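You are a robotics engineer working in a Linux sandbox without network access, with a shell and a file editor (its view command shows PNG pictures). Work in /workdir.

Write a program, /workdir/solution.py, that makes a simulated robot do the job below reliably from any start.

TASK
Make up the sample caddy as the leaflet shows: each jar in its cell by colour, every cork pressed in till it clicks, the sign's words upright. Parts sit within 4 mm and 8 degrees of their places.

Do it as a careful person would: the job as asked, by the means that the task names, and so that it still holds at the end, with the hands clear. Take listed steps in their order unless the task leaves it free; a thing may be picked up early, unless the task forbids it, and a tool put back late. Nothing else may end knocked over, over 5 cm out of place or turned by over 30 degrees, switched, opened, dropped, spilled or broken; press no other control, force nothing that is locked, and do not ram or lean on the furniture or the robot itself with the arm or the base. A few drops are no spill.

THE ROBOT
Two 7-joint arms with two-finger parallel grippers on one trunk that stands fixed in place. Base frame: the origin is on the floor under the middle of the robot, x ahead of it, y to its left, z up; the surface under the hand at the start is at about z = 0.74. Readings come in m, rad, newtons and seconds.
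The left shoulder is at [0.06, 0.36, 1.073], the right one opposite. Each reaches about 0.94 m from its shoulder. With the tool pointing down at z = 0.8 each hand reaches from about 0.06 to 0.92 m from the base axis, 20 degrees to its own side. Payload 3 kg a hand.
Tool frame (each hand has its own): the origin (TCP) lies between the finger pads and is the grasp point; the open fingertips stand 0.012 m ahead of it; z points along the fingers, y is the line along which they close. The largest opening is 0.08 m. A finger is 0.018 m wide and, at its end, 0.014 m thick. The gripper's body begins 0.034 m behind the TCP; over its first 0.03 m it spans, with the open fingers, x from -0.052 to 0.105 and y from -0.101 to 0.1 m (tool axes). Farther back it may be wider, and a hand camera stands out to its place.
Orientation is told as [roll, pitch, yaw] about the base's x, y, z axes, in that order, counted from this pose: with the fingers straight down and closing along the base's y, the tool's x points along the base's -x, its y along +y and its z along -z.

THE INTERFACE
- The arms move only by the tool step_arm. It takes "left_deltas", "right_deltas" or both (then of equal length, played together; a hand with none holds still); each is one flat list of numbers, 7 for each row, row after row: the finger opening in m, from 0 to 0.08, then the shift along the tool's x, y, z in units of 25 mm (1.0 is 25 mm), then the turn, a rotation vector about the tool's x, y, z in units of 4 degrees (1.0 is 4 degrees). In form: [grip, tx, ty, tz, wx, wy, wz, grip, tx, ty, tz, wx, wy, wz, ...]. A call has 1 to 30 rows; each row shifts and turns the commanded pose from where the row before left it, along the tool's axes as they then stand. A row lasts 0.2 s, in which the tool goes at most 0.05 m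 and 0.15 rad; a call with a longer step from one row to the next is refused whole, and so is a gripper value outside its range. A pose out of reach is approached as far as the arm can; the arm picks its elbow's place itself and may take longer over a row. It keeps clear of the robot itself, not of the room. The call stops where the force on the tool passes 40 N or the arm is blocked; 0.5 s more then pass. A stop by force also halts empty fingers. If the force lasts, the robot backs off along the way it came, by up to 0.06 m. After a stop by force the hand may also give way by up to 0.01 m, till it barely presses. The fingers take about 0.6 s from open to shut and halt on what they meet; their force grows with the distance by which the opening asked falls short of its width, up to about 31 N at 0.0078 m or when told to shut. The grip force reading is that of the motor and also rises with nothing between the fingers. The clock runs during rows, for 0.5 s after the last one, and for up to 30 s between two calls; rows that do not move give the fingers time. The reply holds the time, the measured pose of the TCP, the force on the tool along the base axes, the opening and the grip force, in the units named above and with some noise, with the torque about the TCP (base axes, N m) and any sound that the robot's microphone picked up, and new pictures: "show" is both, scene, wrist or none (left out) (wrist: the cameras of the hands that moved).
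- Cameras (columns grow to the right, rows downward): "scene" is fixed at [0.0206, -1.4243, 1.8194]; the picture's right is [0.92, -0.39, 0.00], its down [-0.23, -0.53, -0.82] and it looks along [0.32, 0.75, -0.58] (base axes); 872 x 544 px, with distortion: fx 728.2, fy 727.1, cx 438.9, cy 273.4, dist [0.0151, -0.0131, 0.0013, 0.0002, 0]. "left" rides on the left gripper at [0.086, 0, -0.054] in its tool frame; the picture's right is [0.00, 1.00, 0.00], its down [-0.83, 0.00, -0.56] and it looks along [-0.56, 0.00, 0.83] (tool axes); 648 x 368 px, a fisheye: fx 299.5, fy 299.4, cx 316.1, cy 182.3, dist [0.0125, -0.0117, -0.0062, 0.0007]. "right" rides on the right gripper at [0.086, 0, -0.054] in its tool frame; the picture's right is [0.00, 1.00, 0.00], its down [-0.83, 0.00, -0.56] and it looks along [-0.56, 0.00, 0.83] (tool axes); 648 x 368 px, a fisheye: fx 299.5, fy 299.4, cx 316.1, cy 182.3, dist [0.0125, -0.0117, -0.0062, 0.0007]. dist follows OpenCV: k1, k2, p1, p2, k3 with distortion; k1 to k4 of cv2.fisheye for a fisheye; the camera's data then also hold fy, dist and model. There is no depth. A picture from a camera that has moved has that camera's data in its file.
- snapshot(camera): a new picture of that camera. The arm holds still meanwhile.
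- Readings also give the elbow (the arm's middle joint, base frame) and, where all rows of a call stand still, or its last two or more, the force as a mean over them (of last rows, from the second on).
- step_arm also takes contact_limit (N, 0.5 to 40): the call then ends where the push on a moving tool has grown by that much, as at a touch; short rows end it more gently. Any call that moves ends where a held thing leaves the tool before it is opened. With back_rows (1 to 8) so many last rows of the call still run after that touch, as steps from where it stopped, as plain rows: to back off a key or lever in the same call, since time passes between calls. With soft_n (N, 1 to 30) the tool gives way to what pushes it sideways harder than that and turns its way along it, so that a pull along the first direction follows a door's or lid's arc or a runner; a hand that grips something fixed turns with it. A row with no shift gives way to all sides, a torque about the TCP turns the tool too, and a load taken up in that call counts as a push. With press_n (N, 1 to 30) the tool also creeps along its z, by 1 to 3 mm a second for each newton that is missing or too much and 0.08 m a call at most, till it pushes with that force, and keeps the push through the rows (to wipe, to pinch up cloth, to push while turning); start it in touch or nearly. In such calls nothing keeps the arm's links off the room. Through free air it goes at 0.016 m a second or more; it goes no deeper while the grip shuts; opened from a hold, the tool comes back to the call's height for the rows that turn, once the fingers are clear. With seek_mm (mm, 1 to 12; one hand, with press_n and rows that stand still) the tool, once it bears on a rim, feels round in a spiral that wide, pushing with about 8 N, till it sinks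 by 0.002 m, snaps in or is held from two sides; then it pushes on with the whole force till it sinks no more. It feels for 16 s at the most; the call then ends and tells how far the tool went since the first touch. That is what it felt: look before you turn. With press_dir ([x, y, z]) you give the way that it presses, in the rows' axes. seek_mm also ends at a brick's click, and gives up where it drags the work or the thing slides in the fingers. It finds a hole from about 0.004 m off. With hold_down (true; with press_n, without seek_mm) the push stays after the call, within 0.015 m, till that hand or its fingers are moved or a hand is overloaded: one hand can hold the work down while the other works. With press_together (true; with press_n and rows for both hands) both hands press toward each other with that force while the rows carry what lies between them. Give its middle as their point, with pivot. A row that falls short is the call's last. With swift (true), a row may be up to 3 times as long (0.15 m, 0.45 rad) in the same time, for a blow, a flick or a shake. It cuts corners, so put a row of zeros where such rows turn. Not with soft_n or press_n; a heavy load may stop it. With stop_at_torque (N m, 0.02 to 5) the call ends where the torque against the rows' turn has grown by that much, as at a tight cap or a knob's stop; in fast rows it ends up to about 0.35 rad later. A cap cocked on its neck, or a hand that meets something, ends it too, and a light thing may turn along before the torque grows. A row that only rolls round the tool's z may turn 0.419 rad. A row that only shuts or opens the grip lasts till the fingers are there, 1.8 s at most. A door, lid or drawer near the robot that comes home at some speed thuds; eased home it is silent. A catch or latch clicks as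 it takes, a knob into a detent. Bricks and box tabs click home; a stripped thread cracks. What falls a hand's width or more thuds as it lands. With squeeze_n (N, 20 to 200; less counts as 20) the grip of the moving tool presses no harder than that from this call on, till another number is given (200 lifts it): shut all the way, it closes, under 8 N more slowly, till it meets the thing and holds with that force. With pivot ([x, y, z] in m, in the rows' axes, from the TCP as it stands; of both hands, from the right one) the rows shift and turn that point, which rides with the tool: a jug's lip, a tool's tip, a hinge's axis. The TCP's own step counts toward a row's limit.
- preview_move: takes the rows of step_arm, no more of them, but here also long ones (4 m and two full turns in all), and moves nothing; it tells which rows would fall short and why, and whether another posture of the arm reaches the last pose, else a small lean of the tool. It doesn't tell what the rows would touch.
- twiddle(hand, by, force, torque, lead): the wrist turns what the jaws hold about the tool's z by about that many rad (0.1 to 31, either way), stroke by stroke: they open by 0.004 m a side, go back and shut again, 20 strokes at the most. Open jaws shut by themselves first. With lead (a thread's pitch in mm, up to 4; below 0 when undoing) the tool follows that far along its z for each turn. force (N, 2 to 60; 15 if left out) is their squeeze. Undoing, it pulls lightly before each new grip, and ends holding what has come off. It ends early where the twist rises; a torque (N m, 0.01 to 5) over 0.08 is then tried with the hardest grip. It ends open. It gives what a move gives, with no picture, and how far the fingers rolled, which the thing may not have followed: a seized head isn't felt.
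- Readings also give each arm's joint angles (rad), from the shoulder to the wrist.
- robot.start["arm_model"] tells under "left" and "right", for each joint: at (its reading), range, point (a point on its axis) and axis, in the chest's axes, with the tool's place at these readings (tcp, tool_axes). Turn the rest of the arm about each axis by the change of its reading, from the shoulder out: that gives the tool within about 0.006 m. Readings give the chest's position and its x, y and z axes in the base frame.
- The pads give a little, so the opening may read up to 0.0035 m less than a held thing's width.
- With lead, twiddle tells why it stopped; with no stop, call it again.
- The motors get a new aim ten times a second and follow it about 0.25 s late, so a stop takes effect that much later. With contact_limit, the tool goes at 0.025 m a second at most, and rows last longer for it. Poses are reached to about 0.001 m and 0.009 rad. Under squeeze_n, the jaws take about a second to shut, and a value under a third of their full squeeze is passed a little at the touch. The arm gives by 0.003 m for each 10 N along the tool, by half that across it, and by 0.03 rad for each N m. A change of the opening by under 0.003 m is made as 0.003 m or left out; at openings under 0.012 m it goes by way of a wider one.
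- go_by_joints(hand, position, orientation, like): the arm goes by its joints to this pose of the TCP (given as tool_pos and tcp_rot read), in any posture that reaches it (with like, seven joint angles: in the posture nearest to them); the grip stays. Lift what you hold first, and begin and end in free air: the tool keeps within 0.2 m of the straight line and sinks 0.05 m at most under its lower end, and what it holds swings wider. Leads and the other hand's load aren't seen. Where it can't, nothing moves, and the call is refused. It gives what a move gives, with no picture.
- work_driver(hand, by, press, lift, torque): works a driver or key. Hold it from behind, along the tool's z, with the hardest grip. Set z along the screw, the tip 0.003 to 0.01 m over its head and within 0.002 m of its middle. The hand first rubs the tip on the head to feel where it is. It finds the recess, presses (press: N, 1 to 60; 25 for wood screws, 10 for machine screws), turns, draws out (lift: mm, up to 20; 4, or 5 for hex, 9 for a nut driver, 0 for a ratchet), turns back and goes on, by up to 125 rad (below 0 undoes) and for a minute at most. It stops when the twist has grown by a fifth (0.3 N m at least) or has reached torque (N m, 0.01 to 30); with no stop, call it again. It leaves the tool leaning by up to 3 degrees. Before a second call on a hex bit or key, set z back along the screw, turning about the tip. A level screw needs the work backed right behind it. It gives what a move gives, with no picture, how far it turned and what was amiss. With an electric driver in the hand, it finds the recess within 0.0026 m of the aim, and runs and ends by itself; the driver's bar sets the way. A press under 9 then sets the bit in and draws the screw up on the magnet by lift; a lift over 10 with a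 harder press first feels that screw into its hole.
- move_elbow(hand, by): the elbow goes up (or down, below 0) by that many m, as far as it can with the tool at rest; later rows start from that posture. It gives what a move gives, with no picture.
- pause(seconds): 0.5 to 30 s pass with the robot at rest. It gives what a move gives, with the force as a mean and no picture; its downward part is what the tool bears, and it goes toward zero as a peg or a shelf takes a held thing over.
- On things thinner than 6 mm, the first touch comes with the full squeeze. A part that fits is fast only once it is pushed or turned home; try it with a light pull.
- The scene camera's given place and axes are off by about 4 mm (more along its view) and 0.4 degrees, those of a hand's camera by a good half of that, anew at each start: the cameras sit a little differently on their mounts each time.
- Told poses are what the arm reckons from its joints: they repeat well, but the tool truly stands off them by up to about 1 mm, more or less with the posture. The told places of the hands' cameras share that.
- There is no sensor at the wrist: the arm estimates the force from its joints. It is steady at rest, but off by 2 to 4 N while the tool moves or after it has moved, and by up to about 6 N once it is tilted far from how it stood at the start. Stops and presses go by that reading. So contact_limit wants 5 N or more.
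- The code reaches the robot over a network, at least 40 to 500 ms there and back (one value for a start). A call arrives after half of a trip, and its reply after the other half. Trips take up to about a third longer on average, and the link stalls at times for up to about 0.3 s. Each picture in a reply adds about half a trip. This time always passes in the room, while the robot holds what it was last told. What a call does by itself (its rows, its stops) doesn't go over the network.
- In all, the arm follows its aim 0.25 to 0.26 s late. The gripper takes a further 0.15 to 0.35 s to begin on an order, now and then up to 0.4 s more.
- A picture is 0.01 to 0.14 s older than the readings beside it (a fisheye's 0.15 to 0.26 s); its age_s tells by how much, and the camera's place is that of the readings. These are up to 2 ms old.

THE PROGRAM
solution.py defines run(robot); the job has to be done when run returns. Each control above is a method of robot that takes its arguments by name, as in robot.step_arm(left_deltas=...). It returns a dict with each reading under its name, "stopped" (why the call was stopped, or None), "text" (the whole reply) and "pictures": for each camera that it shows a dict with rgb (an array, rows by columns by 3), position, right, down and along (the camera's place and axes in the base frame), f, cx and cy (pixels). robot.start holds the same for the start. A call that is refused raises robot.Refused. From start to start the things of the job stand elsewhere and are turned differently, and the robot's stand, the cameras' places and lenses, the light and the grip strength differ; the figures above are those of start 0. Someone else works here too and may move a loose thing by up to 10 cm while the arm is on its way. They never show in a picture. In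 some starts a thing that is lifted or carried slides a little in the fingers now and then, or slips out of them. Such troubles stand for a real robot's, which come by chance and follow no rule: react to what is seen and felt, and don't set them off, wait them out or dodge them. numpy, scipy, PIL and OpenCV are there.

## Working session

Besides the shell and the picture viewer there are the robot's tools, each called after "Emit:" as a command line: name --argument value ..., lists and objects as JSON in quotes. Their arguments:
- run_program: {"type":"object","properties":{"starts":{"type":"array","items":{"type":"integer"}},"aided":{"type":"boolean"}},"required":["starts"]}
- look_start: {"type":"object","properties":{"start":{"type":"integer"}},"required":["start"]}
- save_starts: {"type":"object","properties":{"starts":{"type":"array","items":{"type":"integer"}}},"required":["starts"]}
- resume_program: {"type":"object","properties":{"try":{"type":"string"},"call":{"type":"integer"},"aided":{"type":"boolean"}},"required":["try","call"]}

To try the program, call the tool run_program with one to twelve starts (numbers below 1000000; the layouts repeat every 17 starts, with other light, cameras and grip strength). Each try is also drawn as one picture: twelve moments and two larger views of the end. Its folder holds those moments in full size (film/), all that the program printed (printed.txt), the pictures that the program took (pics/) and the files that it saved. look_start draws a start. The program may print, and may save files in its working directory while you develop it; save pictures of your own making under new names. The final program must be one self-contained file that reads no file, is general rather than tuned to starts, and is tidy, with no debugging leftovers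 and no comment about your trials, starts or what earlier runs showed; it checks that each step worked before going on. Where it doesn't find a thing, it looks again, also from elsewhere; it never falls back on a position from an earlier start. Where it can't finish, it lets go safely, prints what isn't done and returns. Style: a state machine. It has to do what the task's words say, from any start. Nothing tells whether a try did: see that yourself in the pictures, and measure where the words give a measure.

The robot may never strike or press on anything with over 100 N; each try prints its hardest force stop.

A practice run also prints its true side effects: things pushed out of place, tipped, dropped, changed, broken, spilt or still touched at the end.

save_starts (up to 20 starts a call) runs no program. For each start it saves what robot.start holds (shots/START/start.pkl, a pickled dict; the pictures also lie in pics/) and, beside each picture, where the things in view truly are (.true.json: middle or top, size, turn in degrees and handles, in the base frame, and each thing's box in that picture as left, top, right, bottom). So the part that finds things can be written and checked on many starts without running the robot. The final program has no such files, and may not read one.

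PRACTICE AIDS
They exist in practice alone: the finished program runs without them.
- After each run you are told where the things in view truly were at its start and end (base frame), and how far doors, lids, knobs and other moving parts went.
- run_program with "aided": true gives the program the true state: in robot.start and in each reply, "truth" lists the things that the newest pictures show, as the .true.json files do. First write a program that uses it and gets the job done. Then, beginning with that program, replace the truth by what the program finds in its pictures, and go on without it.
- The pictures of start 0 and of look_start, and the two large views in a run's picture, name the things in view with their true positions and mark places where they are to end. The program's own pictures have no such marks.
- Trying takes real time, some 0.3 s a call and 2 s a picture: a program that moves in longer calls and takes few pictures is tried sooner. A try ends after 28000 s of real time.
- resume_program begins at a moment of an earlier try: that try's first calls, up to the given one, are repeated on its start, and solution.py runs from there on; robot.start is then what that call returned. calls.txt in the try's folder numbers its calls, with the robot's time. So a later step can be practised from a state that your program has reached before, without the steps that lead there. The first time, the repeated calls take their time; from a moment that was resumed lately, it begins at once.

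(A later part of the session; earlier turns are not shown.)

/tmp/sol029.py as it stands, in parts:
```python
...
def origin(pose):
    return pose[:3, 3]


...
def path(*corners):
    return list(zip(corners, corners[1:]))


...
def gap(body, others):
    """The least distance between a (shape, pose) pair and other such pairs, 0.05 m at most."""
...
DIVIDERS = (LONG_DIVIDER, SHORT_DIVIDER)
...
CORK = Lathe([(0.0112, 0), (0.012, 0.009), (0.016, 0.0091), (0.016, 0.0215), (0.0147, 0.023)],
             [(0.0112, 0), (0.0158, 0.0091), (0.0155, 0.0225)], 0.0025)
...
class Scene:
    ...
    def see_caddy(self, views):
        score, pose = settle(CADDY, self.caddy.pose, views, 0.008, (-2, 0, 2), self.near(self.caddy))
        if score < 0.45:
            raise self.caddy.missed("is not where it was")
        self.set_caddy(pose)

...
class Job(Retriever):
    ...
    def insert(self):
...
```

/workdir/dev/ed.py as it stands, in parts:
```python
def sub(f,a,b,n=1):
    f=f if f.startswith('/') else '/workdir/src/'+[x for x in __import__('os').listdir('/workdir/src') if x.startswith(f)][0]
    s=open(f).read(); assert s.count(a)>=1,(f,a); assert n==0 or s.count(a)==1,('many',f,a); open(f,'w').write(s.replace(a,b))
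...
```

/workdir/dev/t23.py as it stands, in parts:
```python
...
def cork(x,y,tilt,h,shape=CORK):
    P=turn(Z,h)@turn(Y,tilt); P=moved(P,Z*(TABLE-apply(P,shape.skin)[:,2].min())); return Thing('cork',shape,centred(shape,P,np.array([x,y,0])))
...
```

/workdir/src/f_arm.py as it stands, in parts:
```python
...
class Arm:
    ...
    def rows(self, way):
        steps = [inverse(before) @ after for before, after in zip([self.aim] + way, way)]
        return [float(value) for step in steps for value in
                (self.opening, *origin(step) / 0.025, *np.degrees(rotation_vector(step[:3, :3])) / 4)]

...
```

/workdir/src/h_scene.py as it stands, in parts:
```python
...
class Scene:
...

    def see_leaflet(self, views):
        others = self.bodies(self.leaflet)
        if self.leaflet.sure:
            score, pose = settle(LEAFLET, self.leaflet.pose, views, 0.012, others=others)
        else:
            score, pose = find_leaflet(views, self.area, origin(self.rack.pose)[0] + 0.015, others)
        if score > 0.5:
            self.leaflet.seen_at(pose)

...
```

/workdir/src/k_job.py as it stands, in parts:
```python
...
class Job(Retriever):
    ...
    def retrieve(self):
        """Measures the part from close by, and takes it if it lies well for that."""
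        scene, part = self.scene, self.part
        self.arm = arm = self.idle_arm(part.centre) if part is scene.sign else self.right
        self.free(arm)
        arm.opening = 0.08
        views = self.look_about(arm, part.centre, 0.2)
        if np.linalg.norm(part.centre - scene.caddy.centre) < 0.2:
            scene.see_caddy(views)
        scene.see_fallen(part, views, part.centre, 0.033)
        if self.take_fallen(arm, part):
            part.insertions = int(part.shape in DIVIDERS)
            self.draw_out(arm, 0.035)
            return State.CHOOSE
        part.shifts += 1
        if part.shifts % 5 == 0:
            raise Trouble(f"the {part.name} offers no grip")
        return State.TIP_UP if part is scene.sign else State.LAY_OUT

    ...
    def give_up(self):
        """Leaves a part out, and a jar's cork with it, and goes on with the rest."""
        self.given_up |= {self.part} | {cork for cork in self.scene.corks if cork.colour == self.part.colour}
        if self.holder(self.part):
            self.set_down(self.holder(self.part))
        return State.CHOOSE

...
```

```bash
cd /workdir; cat src/i_worker.py
```

```text
# ------------------------------------------------------------------ skills

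class Worker:
    """The moves, looks and grips that the job is made of."""

    def __init__(self, robot):
        self.rig, self.scene = Rig(robot), Scene()
        self.left, self.right = self.rig.arms
        self.rack_grips = 0

    # ---- moving about

    def fixtures(self, *leaving_out):
        """All that a hand could run into, but for the other hand."""
        return self.scene.room + [(JAR_BOARD, pose) for pose in self.scene.boards] + self.scene.bodies(*leaving_out)

    def obstacles(self, arm):
        return self.fixtures(arm.load) + [self.rig.other(arm).hand]

    def arch(self, arm, target, floors):
        """A route up, across and down, no higher than the things in between ask for."""
        obstacles = self.obstacles(arm)
        for floor in floors:
            tops = [moved(pose, Z * max(0, floor - lowest(arm.bodies(pose)))) for pose in (arm.aim, target)]
            room = [min(gap(body, obstacles) for body in arm.bodies(pose)) for pose in tops[:1] + arm.way(tops, 0.02)]
            if min(room) >= min(0.02, room[0] - 0.002, room[-1] - 0.002):
                break
        return tops + [target]

    def route(self, arm, target):
        """A free route to a pose; the elbow is first swung round if that eases the way."""
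        obstacles = self.obstacles(arm)
        route = self.arch(arm, target, (0.80, 0.845, 0.89, 0.925))
        strain = arm.strain(route, obstacles)
        if strain > 0.2:
            high = self.arch(arm, target, (0.89, 0.925))
            eased, swivel = min((arm.strain(high, obstacles, each) + 0.05 * abs(each), each) for each in SWIVELS)
            if eased < strain - 0.15:
                arm.go(high[0])
                arm.swivel_to(swivel)
                route, strain = high[1:], eased
        if strain > 1:
            raise Trouble(f"the {arm.side} arm has no free way")
        return route

    def fly(self, arm, target, look=False):
        return arm.go(*self.route(arm, target), look=look)

    def park(self, arm):
        spot = tool_pose((0.47, 0.41 * arm.outward - 0.04, 1.02), -60 * arm.outward)
        if np.linalg.norm(origin(arm.aim) - origin(spot)) > 0.03:
            self.fly(arm, spot)

    def make_room(self, arm):
        self.park(self.rig.other(arm))

    # ---- looking

    def viewpoint(self, arm, point, yaws, distance, steeps=(27, 40, 52, 10, -10)):
        """A free pose within reach from which the arm's camera has the point well in view, or None."""
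        obstacles, blockers = self.obstacles(arm), [self.rig.other(arm).hand]
        around = point + grid((0.04, 0.04, 0), 0.02)
        for farther, steep, yaw, aside in itertools.product((0, 0.04, 0.08, 0.13, 0.2), steeps, yaws, (0, 25, -25)):
            pose = looking_at(point, yaw, distance + farther, steep)
            eye = frame(origin(pose @ arm.camera_in_tool))
            pose = eye @ turn(Z, aside) @ inverse(eye) @ pose
            if (arm.reaches(pose) and arm.stretch(pose) < 0.70 and origin(pose)[2] < 1.09
                    and arm.imagined_view(pose, blockers).shows(around).mean() > 0.75
                    and min(gap(body, obstacles) for body in arm.bodies(pose)) > 0.03 and arm.fits(pose, obstacles)):
                return pose
        return None

    def look_at(self, arm, point, yaws=(0, 30, -30), distance=0.2):
        """A look at a point, toward one of the given headings or else toward any."""
        for headings in (yaws, range(0, 360, 30)):
            pose = self.viewpoint(arm, point, headings, distance)
            if pose is not None:
                return self.fly(arm, pose, look=True)
        raise Trouble(f"the {arm.side} hand finds no place to look from")

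    def look_about(self, arm, point, distance=0.27):
        """Two looks at a point from different sides."""
        toward = heading(point - arm.shoulder)
        return [view for side in (-1, 1)
                for view in self.look_at(arm, point, [toward + side * off for off in (40, 25, 10, 70)], distance)]

    def look_over(self, manner):
        """Both cameras sweep the table, in one of several manners."""
        near, far, height, yaw, lean = SWEEPS[manner % len(SWEEPS)]
        views = []
        for x, y in ((near, 0.12), (far, 0.12), (far, 0.40), (near, 0.40)):
            targets = {self.left: tool_pose((x, y, height), yaw, lean, 180 + yaw),
                       self.right: tool_pose((x, y - 0.54, height), yaw, lean, 180 + yaw)}
            views += self.rig.travel({arm: self.route(arm, pose) for arm, pose in targets.items()}, look=True)
        return views

    def look_over_side(self, arm, manner):
        """One camera sweeps its own side and the middle, from lower down."""
        near, far, height, yaw, lean = SWEEPS[manner % len(SWEEPS)]
        arm.opening = 0.08
        return [view for x, y in ((near, 0.02), (far, 0.02), (far + 0.04, 0.36), (near, 0.36))
                for view in self.fly(arm, tool_pose((x, y * arm.outward, height - 0.04), yaw, lean, 180 + yaw), True)]

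    def watch(self, arm, part):
        """A look from the idle hand, if it is free to, at a part over the caddy; tied to the caddy's place."""
        watcher, caddy = self.rig.other(arm), self.scene.caddy
        normal = heading(part.pose[:3, 1])
        yaws = [yaw for yaw in (normal + off for off in (-45, 45, 135, -135, -30, 30, -60, 60))
                if math.sin(math.radians(yaw)) * watcher.outward < 0]
        yaws.sort(key=lambda yaw: math.cos(math.radians(yaw)) < 0)
        pose = None if watcher.load else self.viewpoint(watcher, apply(part.pose, (0, 0, 0.01)), yaws, 0.22, (52, 40))
        if pose is None:
            return []
        view, = self.fly(watcher, pose, look=True)
        others = self.scene.near(caddy)
        seen = settle(CADDY, caddy.pose, [view], 0.005, others=others)[1]
        seen = fit(CADDY, seen, [view], np.array([0.001] * 3 + [0.1] * 3), others=others)
        view.camera = caddy.pose @ inverse(seen) @ view.camera
        return [view]

    # ---- taking

    def can_grasp(self, arm, grasp, opening, thing, least=0.002):
        obstacles = self.fixtures(thing, arm.load)
        return (arm.reaches(grasp, backed(grasp), moved(grasp, 0.04 * Z))
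                and all(gap(arm.bodies(backed(grasp, back), opening)[0], obstacles) > least for back in (0, 0.02, 0.05))
                and arm.fits(grasp, obstacles))

    def close_on(self, arm, thing, grasp, widths):
        """Goes from nearby onto the grasp and shuts the fingers."""
        opening = arm.opening
        arm.go(backed(grasp, 0.03))
        there = arm.creep(grasp)
        if there:
            arm.jaws(0.0)
        if not there or not widths[0] < arm.width < widths[1]:
            arm.jaws(opening)
            arm.go(backed(arm.aim))
            raise thing.missed("did not come between the fingers")
        hold = inverse(arm.pose) @ thing.pose
        arm.take(thing, centred_hold(thing.shape, hold) if isinstance(thing, Part) else hold)

    def take_from_rack(self, thing, grip, widths):
        arm, scene = self.right, self.scene
        arm.opening = 0.032
        scene.see_rack(self.look_at(arm, origin(thing.pose @ grip)))
        scene.see_rack(self.fly(arm, backed(thing.pose @ grip), look=True))
        self.close_on(arm, thing, thing.pose @ grip, widths)

    def draw_out(self, arm, height):
        arm.load.in_rack = None
        if not arm.creep(moved(arm.aim, height * Z), 15):
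            raise Trouble(f"the {arm.load.name} does not come free")

    def slide_rack(self, spots):
        """Slides the rack from spot to spot, by its front divider if that is in it, or else by a rail."""
        arm, scene, rack = self.right, self.scene, self.scene.rack
        self.free(arm)
        if scene.dividers[1].in_rack is not None:
            self.take_from_rack(scene.dividers[1], face_grip((0, 0, 0.033), 180), PLATE_WIDTHS)
        else:
            holds = [face_grip((x, y, 0.0135), 180) for x in (0, 0.05, -0.05) for y in (-0.135, -0.09)]
            holds = [grip for grip in holds if self.can_grasp(arm, rack.pose @ grip, 0.032, rack)] or holds
            self.rack_grips += 1
            self.take_from_rack(rack, holds[(self.rack_grips - 1) % len(holds)], (0.012, 0.022))
            self.rack_grips -= 1
        arm.take(rack, inverse(arm.pose) @ rack.pose)
        slid = all(arm.creep(moved(arm.aim, (spot - origin(rack.pose)) * (1, 1, 0)), 20) for spot in spots)
        scene.set_rack(levelled(rack.pose, BOARD))
        arm.release(0.032)
        scene.see_rack(arm.go(backed(arm.aim), look=True))
        if not slid or np.linalg.norm(origin(rack.pose) - spots[-1]) > 0.015:
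            raise Trouble("the rack does not slide")

    def way_for_rack(self, arm, thing):
        """Spots along which the rack can slide, so that a hand gets at a thing that lies on it or by it; or None."""
        scene, start = self.scene, self.scene.rack.pose
        aboard = scene.on_rack(thing)
        others = [(JAR_BOARD, pose) for pose in scene.boards]
        others += [each.body for each in (scene.caddy, scene.leaflet, *scene.jars.values(), *scene.loose_corks, thing)
                   if each.sure and not scene.on_rack(each)]
        least = [min(0.003, gap(scene.rack.body, [other]) - 0.001) for other in others]
        shifts = [(x, y) for x in (0, -0.04, -0.05, -0.07, -0.10, -0.14) for y in np.arange(-4, 5) * 0.04]
        shifts.sort(key=lambda each: math.hypot(each[0] + 0.08 * aboard, each[1]))
        try:
            scene.set_rack(moved(start, -Z))
            grip, opening = (None, None) if aboard else self.any_grip(arm, thing)
            for x, y in (each for each in shifts if (each[0] if aboard else any(each) and grip is not None)):
                trail = [origin(start) + y * Y, origin(start) + (x, y, 0)]
                swept = [placed(start, spot) for leg in zip([origin(start)] + trail, trail) for spot in np.linspace(*leg, 6)]
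                scene.set_rack(swept[-1])
                if (apply(swept[-1], RACK.skin)[:, 1].min() > scene.area[2] - 0.03
                        and all(gap((RACK, pose), [other]) > room for pose in swept for other, room in zip(others, least))
                        and (aboard or self.can_grasp(arm, thing.pose @ grip, opening, thing, 0.005))):
                    return trail
        finally:
            scene.set_rack(start)
        return None

    def any_grip(self, arm, thing):
        return self.round_grip(arm, thing) or self.cramped_grip(arm, thing) or (None, None)

    def round_grip(self, arm, thing, must_stand=False):
        """The plainest (grip, opening) that takes a jar or a cork, or None; at best one that can stand it up."""
        shape, pose = thing.body
        grips = [grip for grip in round_grips(shape, pose) if arm.stretch(pose @ grip) < 0.705 and arm.reaches(pose @ grip)]
        if angle(pose[:3, 2], Z) < 40:
            usual = -45 * arm.outward
            grips.sort(key=lambda grip: angle(grip[:3, 2], -Z) + 0.04 * abs(wrapped(heading(-(pose @ grip)[:3, 0]) - usual)))
        standing = [grip for grip in grips if can_stand(shape, grip)]
        for group, least in itertools.product([standing] + [grips] * (not must_stand), (0.005, 0.002)):
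            for grip in group:
                if self.can_grasp(arm, pose @ grip, width_in(shape, grip) + 0.016, thing, least):
                    return grip, width_in(shape, grip) + 0.016
        return None

    def cramped_grip(self, arm, thing):
        """A (grip, opening) for a thing that is far off or hemmed in: the likeliest grips of each kind are bent to fit."""
        (shape, pose), obstacles = thing.body, self.fixtures(thing)

        def cost(changes, plain):
            grip = bent_grip(plain, changes)
            room = gap(arm.bodies(pose @ grip, width_in(shape, grip) + 0.009)[0], obstacles)
            return (0.0005 * changes @ changes - min(room, 0.007) + 200 * max(0, arm.stretch(pose @ grip) - 0.708) ** 2
                    + 0.0005 * max(0, abs(arm.wrist_turn(pose @ grip)) - 140))

        kinds = collections.defaultdict(list)
        for plain, tip, skew in itertools.product(round_grips(shape, pose), (0.7, -0.7), (0.7, -0.7)):
            changes = np.array([tip, 0, skew, 0, 1])
            if arm.stretch(pose @ bent_grip(plain, changes)) < 0.725:
                kinds[by_its_ends(plain), arm.wrist_turn(pose @ plain) > 0].append((changes, plain))
        trials = [trial for kind in kinds.values() for trial in sorted(kind, key=lambda trial: cost(*trial))[:3]]
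        trials = [(minimize(cost, changes, (plain,), "Powell", bounds=[(-1, 1)] * 5,
                            options=dict(xtol=0.1, ftol=0.02, maxfev=160)).x, plain) for changes, plain in trials]
        for changes, plain in sorted(trials, key=lambda trial: cost(*trial)):
            grip = bent_grip(plain, changes)
            if self.can_grasp(arm, pose @ grip, width_in(shape, grip) + 0.009, thing):
                return grip, width_in(shape, grip) + 0.009
        return None

    def take_round(self, arm, thing):
        """Measures a jar or a cork from close by, if need be from two sides, and takes it."""
        views = []
        for _ in range(4):
            grip, opening = self.any_grip(arm, thing)
            if grip is None:
                break
            before, arm.opening = thing.pose, 0.08
            views = views[-1:] + self.fly(arm, backed(thing.pose @ grip), look=True)
            if not self.scene.see_round(thing, views) and len(views) < 2:
                toward = heading(-arm.aim[:3, 0])
                views += self.look_at(arm, thing.centre, [toward + off for off in (60, -60, 40, -40, 20, -20, 0)], 0.17)
                self.scene.see_round(thing, views)
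                continue
            thing.pose = spun_like(thing.pose, before)
            if (angle(thing.pose[:3, 2], before[:3, 2]) < 12
                    and self.can_grasp(arm, thing.pose @ grip, opening, thing, 0.0)):
                arm.opening = opening
                self.close_on(arm, thing, thing.pose @ grip, (0.017, opening - 0.006))
                return
        raise thing.missed("offers no grip")

    def pass_sign(self, taker):
        """Hands the sign over; it stays in whichever hand is idle until its turn comes."""
        giver, sign = self.rig.other(taker), self.scene.sign
        self.park(taker)
        self.fly(giver, shift(0.46, 0, 0.90) @ turn(Z, -90) @ inverse(giver.hold))
        taker.opening = 0.03
        views = self.look_at(taker, sign.centre, [-yaw * taker.outward for yaw in (45, 30, 60)])
        poses = [giver.pose @ turn(Y, swing) @ giver.hold for swing in range(-20, 21, 2)]
        pose = search(SIGN, poses, views, grid((0.002, 0.012, 0.012), 0.002))[1]
        pose = fit(SIGN, pose, views, np.array([0.002, 0.003, 0.003, 2, 0.3, 0.3]))
        if match(SIGN, pose, views)[0] < 0.35:
            raise Trouble("the sign is not seen in the hand")
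        giver.take(sign, inverse(giver.pose) @ pose)
        grasp = pose @ usual_grip(SIGN, taker.outward)
        taker.go(backed(grasp, 0.1))
        self.close_on(taker, sign, grasp, PLATE_WIDTHS)
        giver.release(0.03)
        giver.go(backed(giver.aim))

    def free(self, arm):
        """Makes an arm ready for work."""
        if arm.load is self.scene.sign:
            self.pass_sign(self.rig.other(arm))
        self.make_room(arm)

    # ---- putting

    def spare_spots(self, arm, thing, room):
        """A few spots of bare table for a thing, on the arm's side."""
        spots = free_spots(self.scene.overview, (0.32, 0.66, -0.55, 0.55), (room, room), (0.45, 0.27 * arm.outward))
        for shape, pose in self.scene.bodies(thing):
            spots = spots[shape.distance(apply(inverse(pose), spots)) > room + 0.025]
        return spots[::25][:5]

    def set_down(self, arm):
        """Sets the load down on a free spot: upright or nearly so if the hand can get it there, or else lying."""
        thing = arm.load
        obstacles = self.obstacles(arm)
        for tilt, spot in itertools.product(STANDING_TILTS + (90, 105, 120), self.spare_spots(arm, thing, 0.035)):
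            tool = setting_pose(thing.shape, arm.hold, tilt)
            for pose in sorted((frame(spot) @ turn(Z, yaw) @ tool for yaw in range(0, 360, 30)), key=arm.effort):
                if (arm.reaches(pose, backed(pose)) and gap(arm.bodies(pose, arm.width + 0.012)[0], obstacles) > 0.003
                        and arm.fits(pose, obstacles) and (tilt < 45 or self.can_right(arm, pose @ arm.hold))):
                    self.fly(arm, moved(pose, 0.015 * Z))
                    arm.creep(moved(pose, -0.001 * Z), 6)
                    arm.release(arm.width + 0.012)
                    arm.go(backed(arm.aim, 0.07))
                    thing.seen_at(frame(spot) if tilt < 45 else thing.pose)
                    return
        raise Trouble(f"there is no place to set the {thing.name} down")

    def can_right(self, arm, pose):
        """Whether the load, if it is round and laid down like this, can then be taken so as to stand it up."""
        shape = arm.load.shape
        return (shape not in (JAR, CORK) or angle(pose[:3, 2], Z) > 100
                or self.round_grip(arm, Thing(arm.load.name, shape, pose), must_stand=True) is not None)

    def seat_of(self, arm, part):
        """The part's seat in the caddy, or None; a round part is turned so that the hand has the most room."""
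        if part.shape is SPOON and abs(arm.hold[1, 0]) > 0.7:
            seats = [part.seat @ turn(Z, spin) for spin in (0, 180, 20, -20, 160, -160, 45, -45, 135, -135, 90, -90)]
            return next((seat for seat in seats if self.can_grasp(
                arm, self.scene.caddy.pose @ seat @ inverse(arm.hold), 0.02, part, 0.0)), None)
        if part.shape not in (JAR, CORK):
            return part.seat
        if angle(arm.hold[:3, 2], -Z) > 25:
            return None
        obstacles = self.fixtures(part, self.scene.jars[part.colour])
        options = []
        for spin in range(0, 360, 15):
            seat = part.seat @ turn(Z, spin)
            tool = self.scene.caddy.pose @ seat @ inverse(arm.hold)
            if arm.reaches(tool, moved(tool, 0.06 * Z)):
                room = gap(arm.bodies(tool, arm.width + 0.008)[0], obstacles)
                if room > -0.001:
                    options.append((0.0003 * arm.effort(tool) - min(room, 0.003), spin, seat, tool))
        return next((seat for _, _, seat, tool in sorted(options) if arm.fits(tool, obstacles)), None)

    def square_up(self, arm, part):
        """Presses a divider on the caddy's rim, which rights it if it has swung in the fingers and shows how it is held."""
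        x, y = CAVITY_MIDDLE
        spot = (x, CAVITY_Y[1] + 0.008) if part.shape is LONG_DIVIDER else (CAVITY_X[1] + 0.012, y)
        on_rim = self.scene.caddy.pose @ placed(part.seat, (*spot, CADDY_TOP)) @ inverse(arm.hold)
        self.scene.see_caddy(self.fly(arm, moved(on_rim, 0.03 * Z), look=True))
        arm.creep(moved(on_rim, -0.006 * Z), 8)
        arm.press(12, [arm.aim] * 8)
        arm.take(part, inverse(arm.pose) @ levelled(part.pose, TABLE + CADDY_TOP))

    def hover(self, arm, part, seat):
        """Holds the part over its seat, measures it and the caddy, and gives the tool's pose with the part home."""
        scene = self.scene
        views = self.fly(arm, scene.caddy.pose @ shift(0, 0, part.entry + 0.03) @ seat @ inverse(arm.hold), look=True)
        scene.see_caddy(views)
        if part is scene.sign:
            views += self.watch(arm, part)
        arm.take(part, inverse(arm.pose) @ scene.see_load(arm, views))
        return scene.caddy.pose @ seat @ inverse(arm.hold)

    def line_up(self, arm, pose):
        """Comes down to just over a pose, in steps that each make up for the last one's miss."""
        for above in (0.015, 0.010, 0.006):
            arm.steer(moved(pose, above * Z))

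    def start_in_slot(self, arm, part, home):
        """Starts a plate in its slot: one corner first, then along to the slot's end, then level."""
        end = np.sign(origin(inverse(arm.hold))[0]) * part.shape.length / 2
        on_rim = moved(home, part.entry * Z) @ arm.hold

        def tool(along, aside, depth, tilt):
            corner = shift(end + np.sign(end) * along, aside, -depth)
            return on_rim @ corner @ turn(Y, np.sign(end) * tilt) @ shift(-end, 0, 0) @ inverse(arm.hold)

        self.line_up(arm, tool(-0.004, 0, 0, 5))
        for aside in np.array([0, 6, -6, 12, -12, 3, -3, 9, -9, 18, -18, 15, -15]) / 1e4:
            arm.steer(tool(-0.004, aside, -0.002, 5))
            if arm.creep(moved(arm.aim, -0.008 * Z), 6, 0.0012):
                break
            arm.go(moved(arm.aim, origin(tool(-0.004, aside, -0.005, 5)) - origin(arm.pose)))
        else:
            raise Trouble(f"the {part.name} does not find its slot")
        found = inverse(tool(-0.004, aside, 0.006, 5)) @ arm.aim
        for tilt in (5, 2.5, 0):
            arm.creep(tool(0.0012, aside, 0.006, tilt) @ found, 12, 0.002)

    def sink(self, arm, part, home):
        """Lowers the held part toward its seat, and feels for the way in if it stops short."""
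        def height():
            return origin(arm.pose)[2] - origin(home)[2]

        deepest, enough = DEPTHS[part.shape]
        arm.creep(moved(arm.aim, Z * (deepest - height())), 6)
        if part.shape in DIVIDERS and height() > part.entry + 0.003:
            raise Trouble(f"the {part.name} has slid in the fingers")
        if height() > enough:
            arm.press(9, [arm.aim] * 2, seek_mm=2 if part.shape in DIVIDERS else 3)
        if height() > enough:
            raise Trouble(f"the {part.name} does not go in")

    def tamp(self, arm, part, force):
        """Presses on a part's top with shut fingers; gives the top's height over its due one."""
        def on_top():
            top = apply(self.scene.caddy.pose @ part.seat, (0, 0, part.shape.height))
            return tool_pose(top + FINGERTIPS * Z, heading(-arm.aim[:3, 0]))

        self.scene.see_caddy(self.fly(arm, moved(on_top(), Z * 0.035), look=True))
        over = on_top()
        arm.jaws(0.0)
        arm.creep(moved(over, Z * -0.003), 6)
        arm.press(force, [arm.aim] * 8)
        if part.shape is CORK and not self.rig.clicked:
            arm.creep(moved(arm.aim, Z * -0.006), 10)
        height = origin(arm.pose)[2] - origin(over)[2]
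        arm.go(moved(arm.aim, Z * 0.05))
        return height
```

```bash
cd /workdir; cat /tmp/d1.txt /tmp/d2.txt; ls -la data/f29*; cat dev/fal.py dev/t76.py dev/toy.py dev/build.sh dev/ed.py dev/key.py
```

```text
exec(open('/workdir/dev/t60.py').read().split("if __name__")[0])
def tpose_of(t,shape,sign=1):
    return shift(*t['centre'])@turn(Z,t['yaw'])@turn(X,sign*t['tilt'])@shift(0,0,-shape.height/2)
def build():
    out=[]
    for c in cases():
        if not c['close']: continue
        wide=pics(c['run'],c['wide']); close=pics(c['run'],c['close']); L=_cache['L']; T={}
        for l in L[:c['close']+1]:
            for t in l[2].get('truth',[]):
                if t['name']=='sample caddy': T['caddy']=t
        first={t['name']:t for l in L[:5] for t in l[2].get('truth',[])}
        log=open('/workdir/runs/'+c['run']+'/log.txt').read().split('DATA '+c['name']+' wide')[0]
        m=[m for m in re.finditer(r'settle [\d.]+ \[(\S+) (\S+) 748.0\] tilt 0.0 yaw (\S+)',log)][-1]
        others=[(CADDY,shift(*T['caddy']['centre'][:2],TABLE)@turn(Z,T['caddy']['yaw'])),(RACK,shift(float(m.group(1))/1e3,float(m.group(2))/1e3,BOARD)@turn(Z,float(m.group(3))))]
        now=L[c['close']][2]['truth']+L[c['wide']][2]['truth']; seen=[]
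        for t in now:
            if 'divider' in t['name'] and t['tilt']<2 and not any(np.linalg.norm(np.subtract(t['centre'],s))<.005 for s in seen+[c['truth']['centre']]):
                sh=LONG_DIVIDER if 'long' in t['name'] else SHORT_DIVIDER; others.append((sh,tpose_of(t,sh))); seen.append(t['centre'])
        def pk(v): return (v.picture,inverse(v.told)@v.camera,v.gains,[(round(1000*2*(s.boxes[3][:,1].max()*-1)),p) for s,p in v.blockers])
        names={CADDY:'CADDY',RACK:'RACK',LONG_DIVIDER:'LONG_DIVIDER',SHORT_DIVIDER:'SHORT_DIVIDER'}
        out.append(dict(c,widev=[pk(v) for v in wide],closev=[pk(v) for v in close],others=[(names[s],p) for s,p in others]))
    pickle.dump(out,open('/workdir/data/fallen.pkl','wb'))
def data():
    for c in pickle.load(open('/workdir/data/fallen.pkl','rb')):
        for k in('widev','closev'): c[k]=[View(p,m,g,[(hand_shape(w),q) for w,q in b]) for p,m,g,b in c[k]]
        c['others']=[(globals()[n],p) for n,p in c['others']]
        c['shape']={'long':LONG_DIVIDER,'firs':SHORT_DIVIDER,'seco':SHORT_DIVIDER,'spoo':SPOON,'sign':SIGN}[c['name'][:4]]
        yield c
def err(c,pose):
    t=c['truth']; s=c['shape']; d=(apply(pose,s.centre)-t['centre'])*1000
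    yaw=heading(pose[:3,0]) if s is not SPOON else heading(pose[:3,2])+90
    return 'd [%5.1f %5.1f %5.1f] tilt %3.0f/%3d yaw %4.1f top>%4.0f'%(*d,angle(pose[:3,2],Z),t['tilt'],wrapped(2*(yaw-t['yaw']))/2,heading(pose[:3,2]))

def more():
    """cases from the resumed try 026"""
    L=load('/workdir/runs/026_start120'); M=mounts_of('026_start120'); out=[]
    rack=shift(.835,-.122,BOARD)@turn(Z,-90)
    for n,spot in ((85,(.39,.388)),(94,(.40,.18)),(101,(.40,.14)),(104,(.40,.09)),(113,(.40,.22)),(106,(.393,.048))):
        vs=[views_of(L[i-62][2],M)[0] for i in (n-1,n)]; T={t['name']:t for i in (n-1,n) for t in L[i-62][2]['truth']}
        others=[('CADDY',shift(.40,.018,TABLE)@turn(Z,-90.3)),('RACK',rack)]
        pk=lambda v:(v.picture,inverse(v.told)@v.camera,v.gains,[(round(1000*2*(s.boxes[3][:,1].max()*-1)),p) for s,p in v.blockers])
        out.append(dict(run='026_%d'%n,name='sign',spot=np.r_[spot,.76],truth=T['header sign'],widev=[pk(v) for v in vs],closev=[pk(v) for v in vs],others=others))
    old=[c for c in pickle.load(open('/workdir/data/fallen.pkl','rb')) if not c['run'].startswith('026')]
    pickle.dump(old+out,open('/workdir/data/fallen.pkl','wb'))
exec(open('/workdir/dev/fal.py').read())
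k,n=map(int,sys.argv[2].split('/'))
for i,c in enumerate(data()):
    if i%n!=k or not re.search(sys.argv[1],c['run'][-3:]+c['name']): continue
    t0=time.process_time(); sh=c['shape']; s,p=best(find_fallen(sh,[],np.r_[c['spot'][:2],.76],.1,c['widev'],c['others'])); t1=time.process_time()
    if p is None: print(i,c['run'][-3:],c['name'][:5],'none',c['truth']['centre'],c['spot']); continue
    s2,p2=best(find_fallen(sh,[p],apply(p,sh.centre),.033,c['closev'],c['others']))
    print(i,c['run'][-3:],c['name'][:5],'%.2f'%s,err(c,p),'| %.2f'%s2,p2 is not None and err(c,p2),'%.0fs+%.0f'%(t1-t0,time.process_time()-t1),flush=True)
"""dev: the planning alone, on a kinematic robot whose world does what the program expects"""
import sys, pickle, time, os; sys.path.insert(0,'/workdir/dev')
from fake import Replay
from rec import unpack
import glob
exec(compile(''.join(open(f).read() for f in sorted(glob.glob('/workdir/src/[a-z]_*.py'))),'src','exec'),globals())
class Toy:
    class Refused(Exception): pass
    def __init__(s,j):
        s.j=j; s.r=dict(j.rig.reply); s.r['pictures']=j.rig.robot.start['pictures']; s.pose={a.side:a.aim for a in j.rig.arms}; s.shut={'left':0,'right':0}; s.n=0; s.low=[]
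    def out(s,**k):
        s.n+=1; s.r=dict(s.r,text='',stopped=None)
        for a in s.j.rig.arms:
            P=s.pose[a.side]; s.r[a.side+'_tool_pos']=origin(P).tolist(); s.r[a.side+'_tcp_rot']=Rotation.from_matrix((P@turn(Y,180))[:3,:3]).as_euler('xyz').tolist(); s.r[a.side+'_ft_force']=[0,0,0]
        return s.r
    def step_arm(s,**k):
        s.r=dict(s.r)
        for a in s.j.rig.arms:
            if (rows:=k.get(a.side+'_deltas')):
                q=np.array(s.r[a.side+'_joint angles'])
                for g,*v in np.reshape(rows,(-1,7)):
                    s.pose[a.side]=s.pose[a.side]@frame(np.array(v[:3])*.025,rotation(np.radians(np.array(v[3:])*4))); q=a.chain.solve(s.pose[a.side],q,None,3)
                s.r[a.side+'_joint angles']=q.tolist(); s.r[a.side+'_gripper_width']=g if g>0 else s.shut[a.side]; s.r['time_s']+=len(rows)/7*.2+1
        return s.out()
    def go_by_joints(s,hand,like,**k): s.r=dict(s.r); s.r[hand+'_joint angles']=like; return s.out()
def scene_of(run): return pickle.load(open('/workdir/data/toy_%s.pkl'%run,'rb'))
LOG=[]
def wrap(owner,name,f):
    g=getattr(owner,name); setattr(owner,name,lambda *a,**k: f(g,*a,**k))
def job_of(run):
    d=scene_of(run)
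    class R: start=unpack(d['start'])
    j=Job(R); s=j.scene; j.rig.reply=d['reply']
    for a,p in zip(j.rig.arms,d['aims']): a.aim=p
    s.area=d['area']; s.room=[(room_shape(s.area),np.eye(4))]; s.set_caddy(d['caddy']); s.set_rack(d['rack']); s.boards=d['boards']; j.rack_trail=[origin(d['rack'])]
    if d['leaflet'] is not None: s.leaflet.seen_at(d['leaflet'])
    for c,p in d['jars'].items():
        if p is not None: s.jars[c].seen_at(p)
    s.overview=d['spots']; j.unseen=[Thing('cork',CORK,p) for p in d['corks']]
    j.rig.robot=Toy(j); return j
colour_map=lambda views,*a: views
Rig.view=lambda rig,arm: arm.imagined_view(arm.pose,[])
for n in ('see_caddy','see_rack','see_leaflet'): setattr(Scene,n,lambda *a: None)
Scene.see_load=lambda s,arm,v: arm.load.pose
Worker.watch=lambda *a: []
settle=lambda shape,pose,*a,**k:(1,pose)
search=lambda shape,poses,*a,**k:(1,poses[len(poses)//2])
fit=lambda shape,pose,*a,**k:pose
match=lambda *a,**k:[1]
def see_fallen(s,part,*a):
    P=part.pose
    if angle(P[:3,2],Z)>80:
        foot=lowest([(FIGURES[part.shape],P)]); P=moved(P,Z*(min(LEVELS,key=lambda l:abs(l-foot))-foot))
    part.seen_at(P@turn(Z,180*(P[2,1]<0)))
Scene.see_fallen=see_fallen
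def _w(g,j,arm,thing,x,widths): j.rig.robot.shut[arm.side]=np.mean(widths); return g(j,arm,thing,x,widths)
wrap(Job,'close_on',_w); wrap(Job,'grip_fallen',_w)
def lying(shape,x,y,yaw,level,flip=0):
    P=turn(Z,yaw)@turn(X,90); F=FIGURES[shape]
    return centred(F,moved(P,Z*(level-lowest([(F,P)]))),np.array([x,y,0]))
def go(j,verbose=False,until=None):
    state=State.CHOOSE; trace=[]
    while state is not State.END and state is not State.RETURN_RACK and len(trace)<200:
        if state is not State.CHOOSE: trace.append(state.name.lower())
        if verbose: print(state.name,j.part and j.part.name,j.part and np.round(j.part.centre,3),j.part and round(heading(j.part.pose[:3,0])))
        try: state=getattr(j,state.name.lower())()
        except Trouble as t:
            trace.append('!'+str(t)); 
            if verbose: print('TROUBLE',t)
            if sum(x[0]=='!' for x in trace)>2: break
            state=j.after(t,state)
    return trace

def see_corks(s,views):
    j=JOB[0]; s.loose_corks+=j.unseen; j.unseen=[]
Scene.see_corks=see_corks
JOB=[None]
_jo=job_of
def job_of(run): JOB[0]=_jo(run); return JOB[0]
#!/bin/bash
cd /workdir; cat src/[a-z]_*.py > solution.py
if [ "$1" != final ]; then cat dev/rec.py >> solution.py; grep -v -e '^sys.path.insert' -e '^from rec import' dev/hook.py >> solution.py; fi
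if [ -n "$2" ]; then cat $2 >> solution.py; fi
python3 -m py_compile solution.py && wc -l solution.py
def sub(f,a,b,n=1):
    f=f if f.startswith('/') else '/workdir/src/'+[x for x in __import__('os').listdir('/workdir/src') if x.startswith(f)][0]
    s=open(f).read(); assert s.count(a)>=1,(f,a); assert n==0 or s.count(a)==1,('many',f,a); open(f,'w').write(s.replace(a,b))
def between(f,a,b,new):
    f='/workdir/src/'+[x for x in __import__('os').listdir('/workdir/src') if x.startswith(f)][0]
    s=open(f).read(); i=s.index(a); k=s.index(b,i+1); open(f,'w').write(s[:i]+new+s[k:])
import sys,re
f='/workdir/runs/%s/log.txt'%sys.argv[1]; a=int(sys.argv[2]) if len(sys.argv)>2 else 0; b=int(sys.argv[3]) if len(sys.argv)>3 else 9999
out=[]; on=a>0; line=''
for l in open(f):
    m=re.match(r'\[ *(\d+) +([\d.]+) c\d+\] (.*)',l)
    if not m: continue
    n=int(m[1]); t=m[3].strip()
    if not a<=n<=b: continue
    if 'FORCED' in t: on=True; line+=' %d:%s'%(n,t)
    if not on: continue
    if t.startswith('=='):
        s=t.split()[1]
        if s in ('recover','retrieve'): continue
        if s in ('pick_cork','take','find','make_way','stand_up') or ('jar' in t): continue
        line+=' %d:%s'%(n,s+('('+t.split()[2]+')' if s in('insert','unrack','give_up','check') and len(t.split())>2 else ''))
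    elif t.startswith('TROUBLE'): line+=' !'+t[12:]
    elif t.startswith('see_fallen'):
        m=re.search(r'centre \[(.*?)\] lean (\S+) x-heading (\S+) top-heading (\S+)(.*)',t); c=[round(float(x)) for x in m[1].split()]
        e=re.search(r'truth \[(.*?)\] tilt (\S+)',m[5]); 
        print(line); line='  %d %s l%s t%s %s'%(n,' '.join(map(str,c)),m[2],m[4],('e%.0f/%s'%(sum(float(x)**2 for x in e[1].split())**.5,e[2]) if e else 'e?'))
    elif t.startswith('< scoop') or t.startswith('< take_standing') or t.startswith('< carry True'): line+=' '+t[1:].split()[0]
    elif 'passed its limit' in t: line+=' F40'
print(line)ls: cannot access 'data/f29*': No such file or directory
```

```bash
cd /workdir; cp -r src src_v6; python3 - <<'E'
import sys; sys.path.insert(0,'dev')
from ed import *
sub('f_','''        return [float(value) for step in steps for value in
                (self.opening, *origin(step)''','''        opening = 0.0 if self.load else min(self.opening, 0.08)
        return [float(value) for step in steps for value in
                (opening, *origin(step)''')
sub('h_','''    def see_leaflet(self, views):''','''    def see_surroundings(self, part, views):
        """Measures the caddy or the rack if a fallen part is near it, and does not hide it."""
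        for thing, see in ((self.caddy, self.see_caddy), (self.rack, self.see_rack)):
            if gap(part.body, [thing.body]) < 0.05:
                with contextlib.suppress(Trouble):
                    see(views)
                thing.sure = True

    def see_leaflet(self, views):''')
sub('k_','''        if np.linalg.norm(part.centre - scene.caddy.centre) < 0.2:
            scene.see_caddy(views)
''','''        scene.see_surroundings(part, views)
''')
sub('k_','''        """Leaves a part out, and a jar's cork with it, and goes on with the rest."""
        self.given_up |= {self.part} | {cork for cork in self.scene.corks if cork.colour == self.part.colour}
''','''        """Leaves a part out, with all that depends on it, and goes on with the rest."""
        self.given_up |= {part for part in self.scene.parts if part is self.part or self.part.shape in DIVIDERS
                          or (part.shape is CORK and part.colour == self.part.colour)}
''')
E
for s in 144 145 146 150 147 151; do echo "== $s"; grep -m1 PLAN runs/029_start$s/log.txt; python3 dev/key.py 029_start$s | head -24 | cut -c1-260; done; cat /tmp/d1.txt /tmp/d2.txt
```

```text
== 144
[  0   0.0 c0] PLAN False {'first short divider': 12, 'sign': 16}
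 45:FORCED DROP sign 3 !sign has slipped out of the fingers 47:find_fallen
  50 531 64 742 l90 t10 e4/90
  52 536 62 742 l90 t5 e1/90 52:tip_up 52:drag
  59 536 112 742 l90 t5 e2/90 59:tip_up 59:drag
  66 576 111 742 l90 t2 e9/90 66:tip_up 66:drag
  73 537 111 742 l90 t5 e2/90 73:tip_up 73:drag
  80 577 110 742 l90 t5 e10/90 !sign offers no grip
  83 577 110 742 l90 t5 e10/90 83:tip_up 83:drag
  90 538 109 742 l90 t5 e2/90 90:tip_up 90:drag
  97 577 109 742 l90 t5 e10/90 97:tip_up 97:drag
  104 540 108 742 l89 t5 e1/90 104:tip_up 104:drag
  111 578 106 742 l89 t5 e10/90 !sign offers no grip
  114 578 106 742 l89 t5 e10/90 114:tip_up 114:drag
  121 540 107 741 l89 t5 e1/90 121:tip_up 121:drag
  129 413 196 741 l89 t89 e2/90 129:tip_up
  139 414 115 800 l3 t-73 e4/4 take_standing 144:unrack(long) 151:insert(long) 162:press 167:check(long) 168:unrack(first) 174:insert(first) 174:FORCED DROP first short divider 12 !first short divider has slipped out of the fingers 177:find_fallen
  179 384 -64 786 l90 t91 e?
  181 383 -65 786 l90 t92 e? 181:lay_out carry !caddy is not where it was
  197 401 -82 787 l88 t-88 e? 197:lay_out !first short divider has slipped out of the fingers 203:find_fallen
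  205 403 -89 786 l90 t-88 e?
  207 403 -88 786 l90 t-88 e? 207:lay_out carry !caddy is not where it was
  226 394 -248 788 l90 t-87 e? 226:lay_out 226:drag !first short divider is not found 234:find_fallen
  236 396 -250 786 l90 t-87 e?
  238 396 -250 786 l90 t-87 e? !first short divider offers no grip
== 145
[  0   0.0 c0] PLAN False {'long divider': 15, 'sign': 38}
 50:FORCED DROP long divider 15 !long divider has slipped out of the fingers 53:find_fallen
  55 380 31 786 l90 t-175 e16/90
  57 381 31 786 l90 t-176 e15/90 57:lay_out !long divider did not come between the fingers 64:find_fallen
  66 379 31 786 l90 t-174 e16/90
  68 382 31 786 l90 t-177 e15/90 68:lay_out !long divider did not come between the fingers 75:find_fallen
  77 379 31 786 l90 t-174 e16/90
  79 382 31 786 l90 t-176 e15/90 79:lay_out !long divider did not come between the fingers 86:find_fallen !long divider is not found 88:find_fallen !long divider is not found 90:find_fallen !long divider is not found 92:find_fallen !long divider is not found 9
  98 468 23 764 l2 t-168 e?
  100 468 35 764 l3 t175 e? 100:lay_out 100:drag !long divider is not found 108:find_fallen
  110 470 33 766 l10 t179 e?
  112 468 28 764 l2 t179 e? !long divider offers no grip 112:give_up(long) 112:unrack(first) 118:insert(first) 125:press !first short divider is not home 131:press !first short divider is not home 137:press !first short divider is not home
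  145 396 62 786 l7 t90 e2/3 take_standing 150:insert(first) !caddy is not where it was 154:FORCED DROP sign 2 !caddy is not found !caddy is not found !caddy is not found !caddy is not found !caddy is not found !caddy is not found !caddy is not found 169:give_
== 146
[  0   0.0 c0] PLAN False {'first short divider': 12, 'sign': 35, 'spoon': 10}
 61:FORCED DROP first short divider 12 !first short divider has slipped out of the fingers 64:find_fallen
  66 388 -55 790 l90 t90 e?
  68 386 -57 787 l90 t90 e? 68:lay_out carry !caddy is not where it was
  84 408 -74 788 l89 t-90 e? 84:lay_out !first short divider has slipped out of the fingers 90:find_fallen
  92 412 -77 786 l90 t-90 e?
  94 411 -77 786 l90 t-90 e? 94:lay_out carry !caddy is not where it was
  113 398 -236 789 l90 t-91 e? 113:lay_out !first short divider did not come between the fingers 120:find_fallen
  122 397 -237 790 l90 t88 e?
  124 398 -236 790 l90 t89 e? !first short divider offers no grip
  127 398 -236 790 l90 t89 e? 127:lay_out !first short divider did not come between the fingers 134:find_fallen
  136 399 -236 784 l87 t87 e?
  138 399 -236 784 l87 t88 e? 138:lay_out !first short divider did not come between the fingers 145:find_fallen !first short divider is not found 147:find_fallen !first short divider is not found 149:find_fallen
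  151 321 -304 766 l0 t0 e? !caddy is not where it was 153:give_up(first) 153:unrack(second) !rack is not where it was 159:unrack(second) 165:insert(second) !caddy is not where it was 169:insert(second) !99 is not a number from 0 to 0.08 !99 is not a number fr
  185 484 -448 745 l90 t178 e2/90 !caddy is not where it was !caddy is not where it was !caddy is not where it was !caddy is not where it was !caddy is not where it was !caddy is not where it was !caddy is not where it was !caddy is not where it was !caddy is 
  247 486 74 742 l90 t19 e10/90
  249 486 74 742 l90 t18 e10/90 249:tip_up 249:drag
  256 415 144 743 l90 t18 e11/90 256:tip_up 256:drag
  263 416 243 742 l90 t18 e10/90 263:tip_up 263:drag
  270 456 280 750 l90 t19 e9/90 270:tip_up 270:drag
  280 460 274 750 l90 t12 e9/90 !sign offers no grip
  283 457 279 750 l90 t19 e9/90 283:tip_up 283:drag
  290 456 269 750 l90 t18 e10/90 290:tip_up 290:drag
  297 457 266 750 l90 t18 e9/90 297:tip_up 297:drag
  307 456 258 750 l90 t22 e10/90 307:tip_up 307:drag
== 150
[  0   0.0 c0] PLAN False {'second short divider': 9, 'sign': 36, 'spoon': 11}
 80:FORCED DROP second short divider 9 !second short divider has slipped out of the fingers 83:find_fallen
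  85 538 -18 749 l104 t90 e2/108
  87 538 -19 749 l104 t90 e2/108 87:lay_out F40 !second short divider did not come between the fingers 95:find_fallen
  98 520 -114 765 l20 t-180 e?
  100 520 -120 765 l26 t-178 e? !second short divider did not come between the fingers 107:find_fallen !second short divider is not found 109:find_fallen
  111 386 32 790 l90 t-91 e?
  113 384 34 786 l93 t-90 e? 113:lay_out !second short divider has slipped out of the fingers 119:find_fallen
  121 390 29 786 l90 t-87 e?
  123 390 30 786 l90 t-88 e? 123:lay_out !ped in row 3 (right hand): the held thing left the tool; the commanded pose is now the measured one !second short divider has slipped out of the fingers 130:find_fallen
  132 402 14 786 l90 t-86 e?
  134 403 14 786 l90 t-85 e? F40 !second short divider has no room for a finger under it 138:find_fallen
  140 403 14 786 l90 t94 e?
  142 402 14 786 l90 t95 e? 142:lay_out !second short divider has slipped out of the fingers 148:find_fallen
  150 409 -3 790 l90 t-151 e? !caddy is not where it was !caddy is not found 155:give_up(second) 155:unrack(spoon) 161:insert(spoon) 161:FORCED DROP spoon 11 !spoon has slipped out of the fingers !caddy is not found !caddy is not found !caddy is not found !cad
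== 147
[  0   0.0 c0] PLAN False {'first short divider': 15, 'sign': 13, 'spoon': 10}
 35:FORCED DROP sign 13 !sign has slipped out of the fingers 37:find_fallen
  40 514 -11 767 l70 t-179 e5/66
  43 513 -11 767 l70 t-180 e5/66 43:tip_up 43:drag
  50 515 -72 767 l70 t-176 e3/67 50:tip_up 50:drag
  57 513 -73 767 l70 t-177 e3/67 57:tip_up 57:drag
  64 515 -73 767 l70 t-176 e3/67 64:tip_up 64:drag
  71 515 -72 767 l70 t-176 e3/67 !sign offers no grip
  74 515 -74 767 l70 t-176 e2/67 74:tip_up 74:drag
  81 513 -73 767 l70 t-177 e3/67 81:tip_up 81:drag
  88 514 -73 767 l70 t-177 e3/67 88:tip_up 88:drag
  95 515 -73 767 l70 t-176 e2/67 95:tip_up 95:drag
  102 513 -73 767 l70 t-177 e3/67 !sign offers no grip
  105 515 -74 767 l70 t-176 e2/67 105:tip_up 105:drag
  112 513 -73 767 l70 t-177 e3/67 112:tip_up 112:drag
  119 515 -72 767 l70 t-176 e3/67 119:tip_up 119:drag
  126 513 -73 767 l70 t-177 e3/67 126:tip_up 126:drag
  133 513 -73 767 l70 t-177 e3/67 !sign offers no grip 134:unrack(long) 140:insert(long) 147:press 152:check(long) 153:unrack(first) 159:insert(first) 159:FORCED DROP first short divider 15 !first short divider has slipped out of the fingers 162:find_fallen
  165 407 72 794 l91 t92 e1/90
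  168 406 72 794 l91 t92 e2/90 168:lay_out F40 carry
  179 400 -74 787 l92 t-92 e2/90 scoop 185:insert(first) 195:press 200:check(first) 201:unrack(second) 207:insert(second) 215:press 220:check(second) 221:unrack(spoon) 227:insert(spoon) 227:FORCED DROP spoon 10 !spoon has slipped out of the fingers 230:find_fa
  232 521 -146 778 l90 t138 e8/71
  234 521 -146 778 l90 t138 e8/71 !spoon did not come between the fingers 241:find_fallen
  243 536 -162 776 l93 t-66 e27/76
  245 537 -162 776 l93 t-65 e27/76 !spoon did not come between the fingers 252:find_fallen
== 151
[  0   0.0 c0] PLAN False {'long divider': 3, 'sign': 4, 'spoon': 12}
 35:FORCED DROP sign 4 !sign has slipped out of the fingers 37:find_fallen
  39 746 -138 791 l40 t-179 e3/40
  41 746 -138 791 l40 t-180 e3/40 take_standing 49:unrack(long) 64:insert(long) 64:FORCED DROP long divider 3 !long divider has slipped out of the fingers 67:find_fallen
  69 774 -173 762 l90 t-180 e2/90
  71 774 -173 762 l90 t-180 e2/90 71:lay_out 71:drag
  78 739 -174 763 l90 t-180 e3/90 78:lay_out 78:drag !long divider cannot be moved 79:find_fallen
  81 739 -174 762 l90 t-179 e1/90
  83 741 -174 762 l90 t180 e3/90 83:lay_out 83:drag !long divider cannot be moved 84:find_fallen
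  86 740 -174 762 l90 t-179 e2/90
  88 741 -174 762 l90 t180 e3/90 88:lay_out 88:drag !long divider cannot be moved 89:find_fallen
  91 740 -174 762 l90 t-179 e2/90
  93 740 -174 762 l90 t180 e3/90 !long divider offers no grip
  96 741 -174 762 l90 t180 e3/90 96:lay_out 96:drag !long divider cannot be moved 97:find_fallen
  99 740 -174 762 l90 t-179 e2/90
  101 741 -174 762 l90 t180 e3/90 101:lay_out 101:drag !long divider cannot be moved 102:find_fallen
  104 740 -174 762 l90 t-179 e2/90
  106 741 -174 762 l90 t180 e3/90 106:lay_out 106:drag !long divider cannot be moved 107:find_fallen
  109 740 -174 762 l90 t-179 e2/90
  111 740 -174 762 l90 t180 e3/90 111:lay_out 111:drag !long divider cannot be moved 112:find_fallen
  114 740 -174 762 l90 t-179 e2/90
  116 741 -174 762 l90 t180 e3/90 !long divider offers no grip 116:give_up(long) 116:unrack(first) !first short divider did not come between the fingers 123:unrack(first) 129:insert(first) 136:press 141:check(first) 142:unrack(second) 148:insert(second) 155:pr
  172 382 -152 745 l90 t153 e3/90
  174 382 -152 745 l90 t153 e3/90 174:lay_out F40 carry
  186 421 -270 746 l90 t-90 e2/90 191:insert(spoon) 199:press 199:check(spoon) 200:insert(sign) 214:press 214:check(sign) 215:return_rack 224:finish
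```

```bash
cd /workdir; cat dev/mp.py; python3 dev/mp.py 144:178 144:179 146:65 146:66 145:54 145:57 150:97 150:98 147:234; cat /tmp/d1.txt /tmp/d2.txt
```

```text
import sys; sys.path.insert(0,'/workdir/dev')
from rec import *
ims=[]
for spec in sys.argv[1:]:
    run,ns=spec.split(':'); L=load('/workdir/runs/029_start'+run if '_' not in run else '/workdir/runs/'+run)
    for n in map(int,ns.split(',')):
        r=unpack(L[n][2])
        for k,v in (r.get('pictures') or {}).items():
            im=np.ascontiguousarray(v['rgb'][...,::-1]); im=(255*(im/255)**.75).astype(np.uint8); cv2.putText(im,'%s %d %s'%(run,n,k),(40,20),0,.6,(255,255,255),2); ims.append(im)
while len(ims)%2: ims.append(0*ims[0])
cv2.imwrite('/workdir/v/a.png',np.vstack([np.hstack(ims[i:i+2]) for i in range(0,len(ims),2)]))
```

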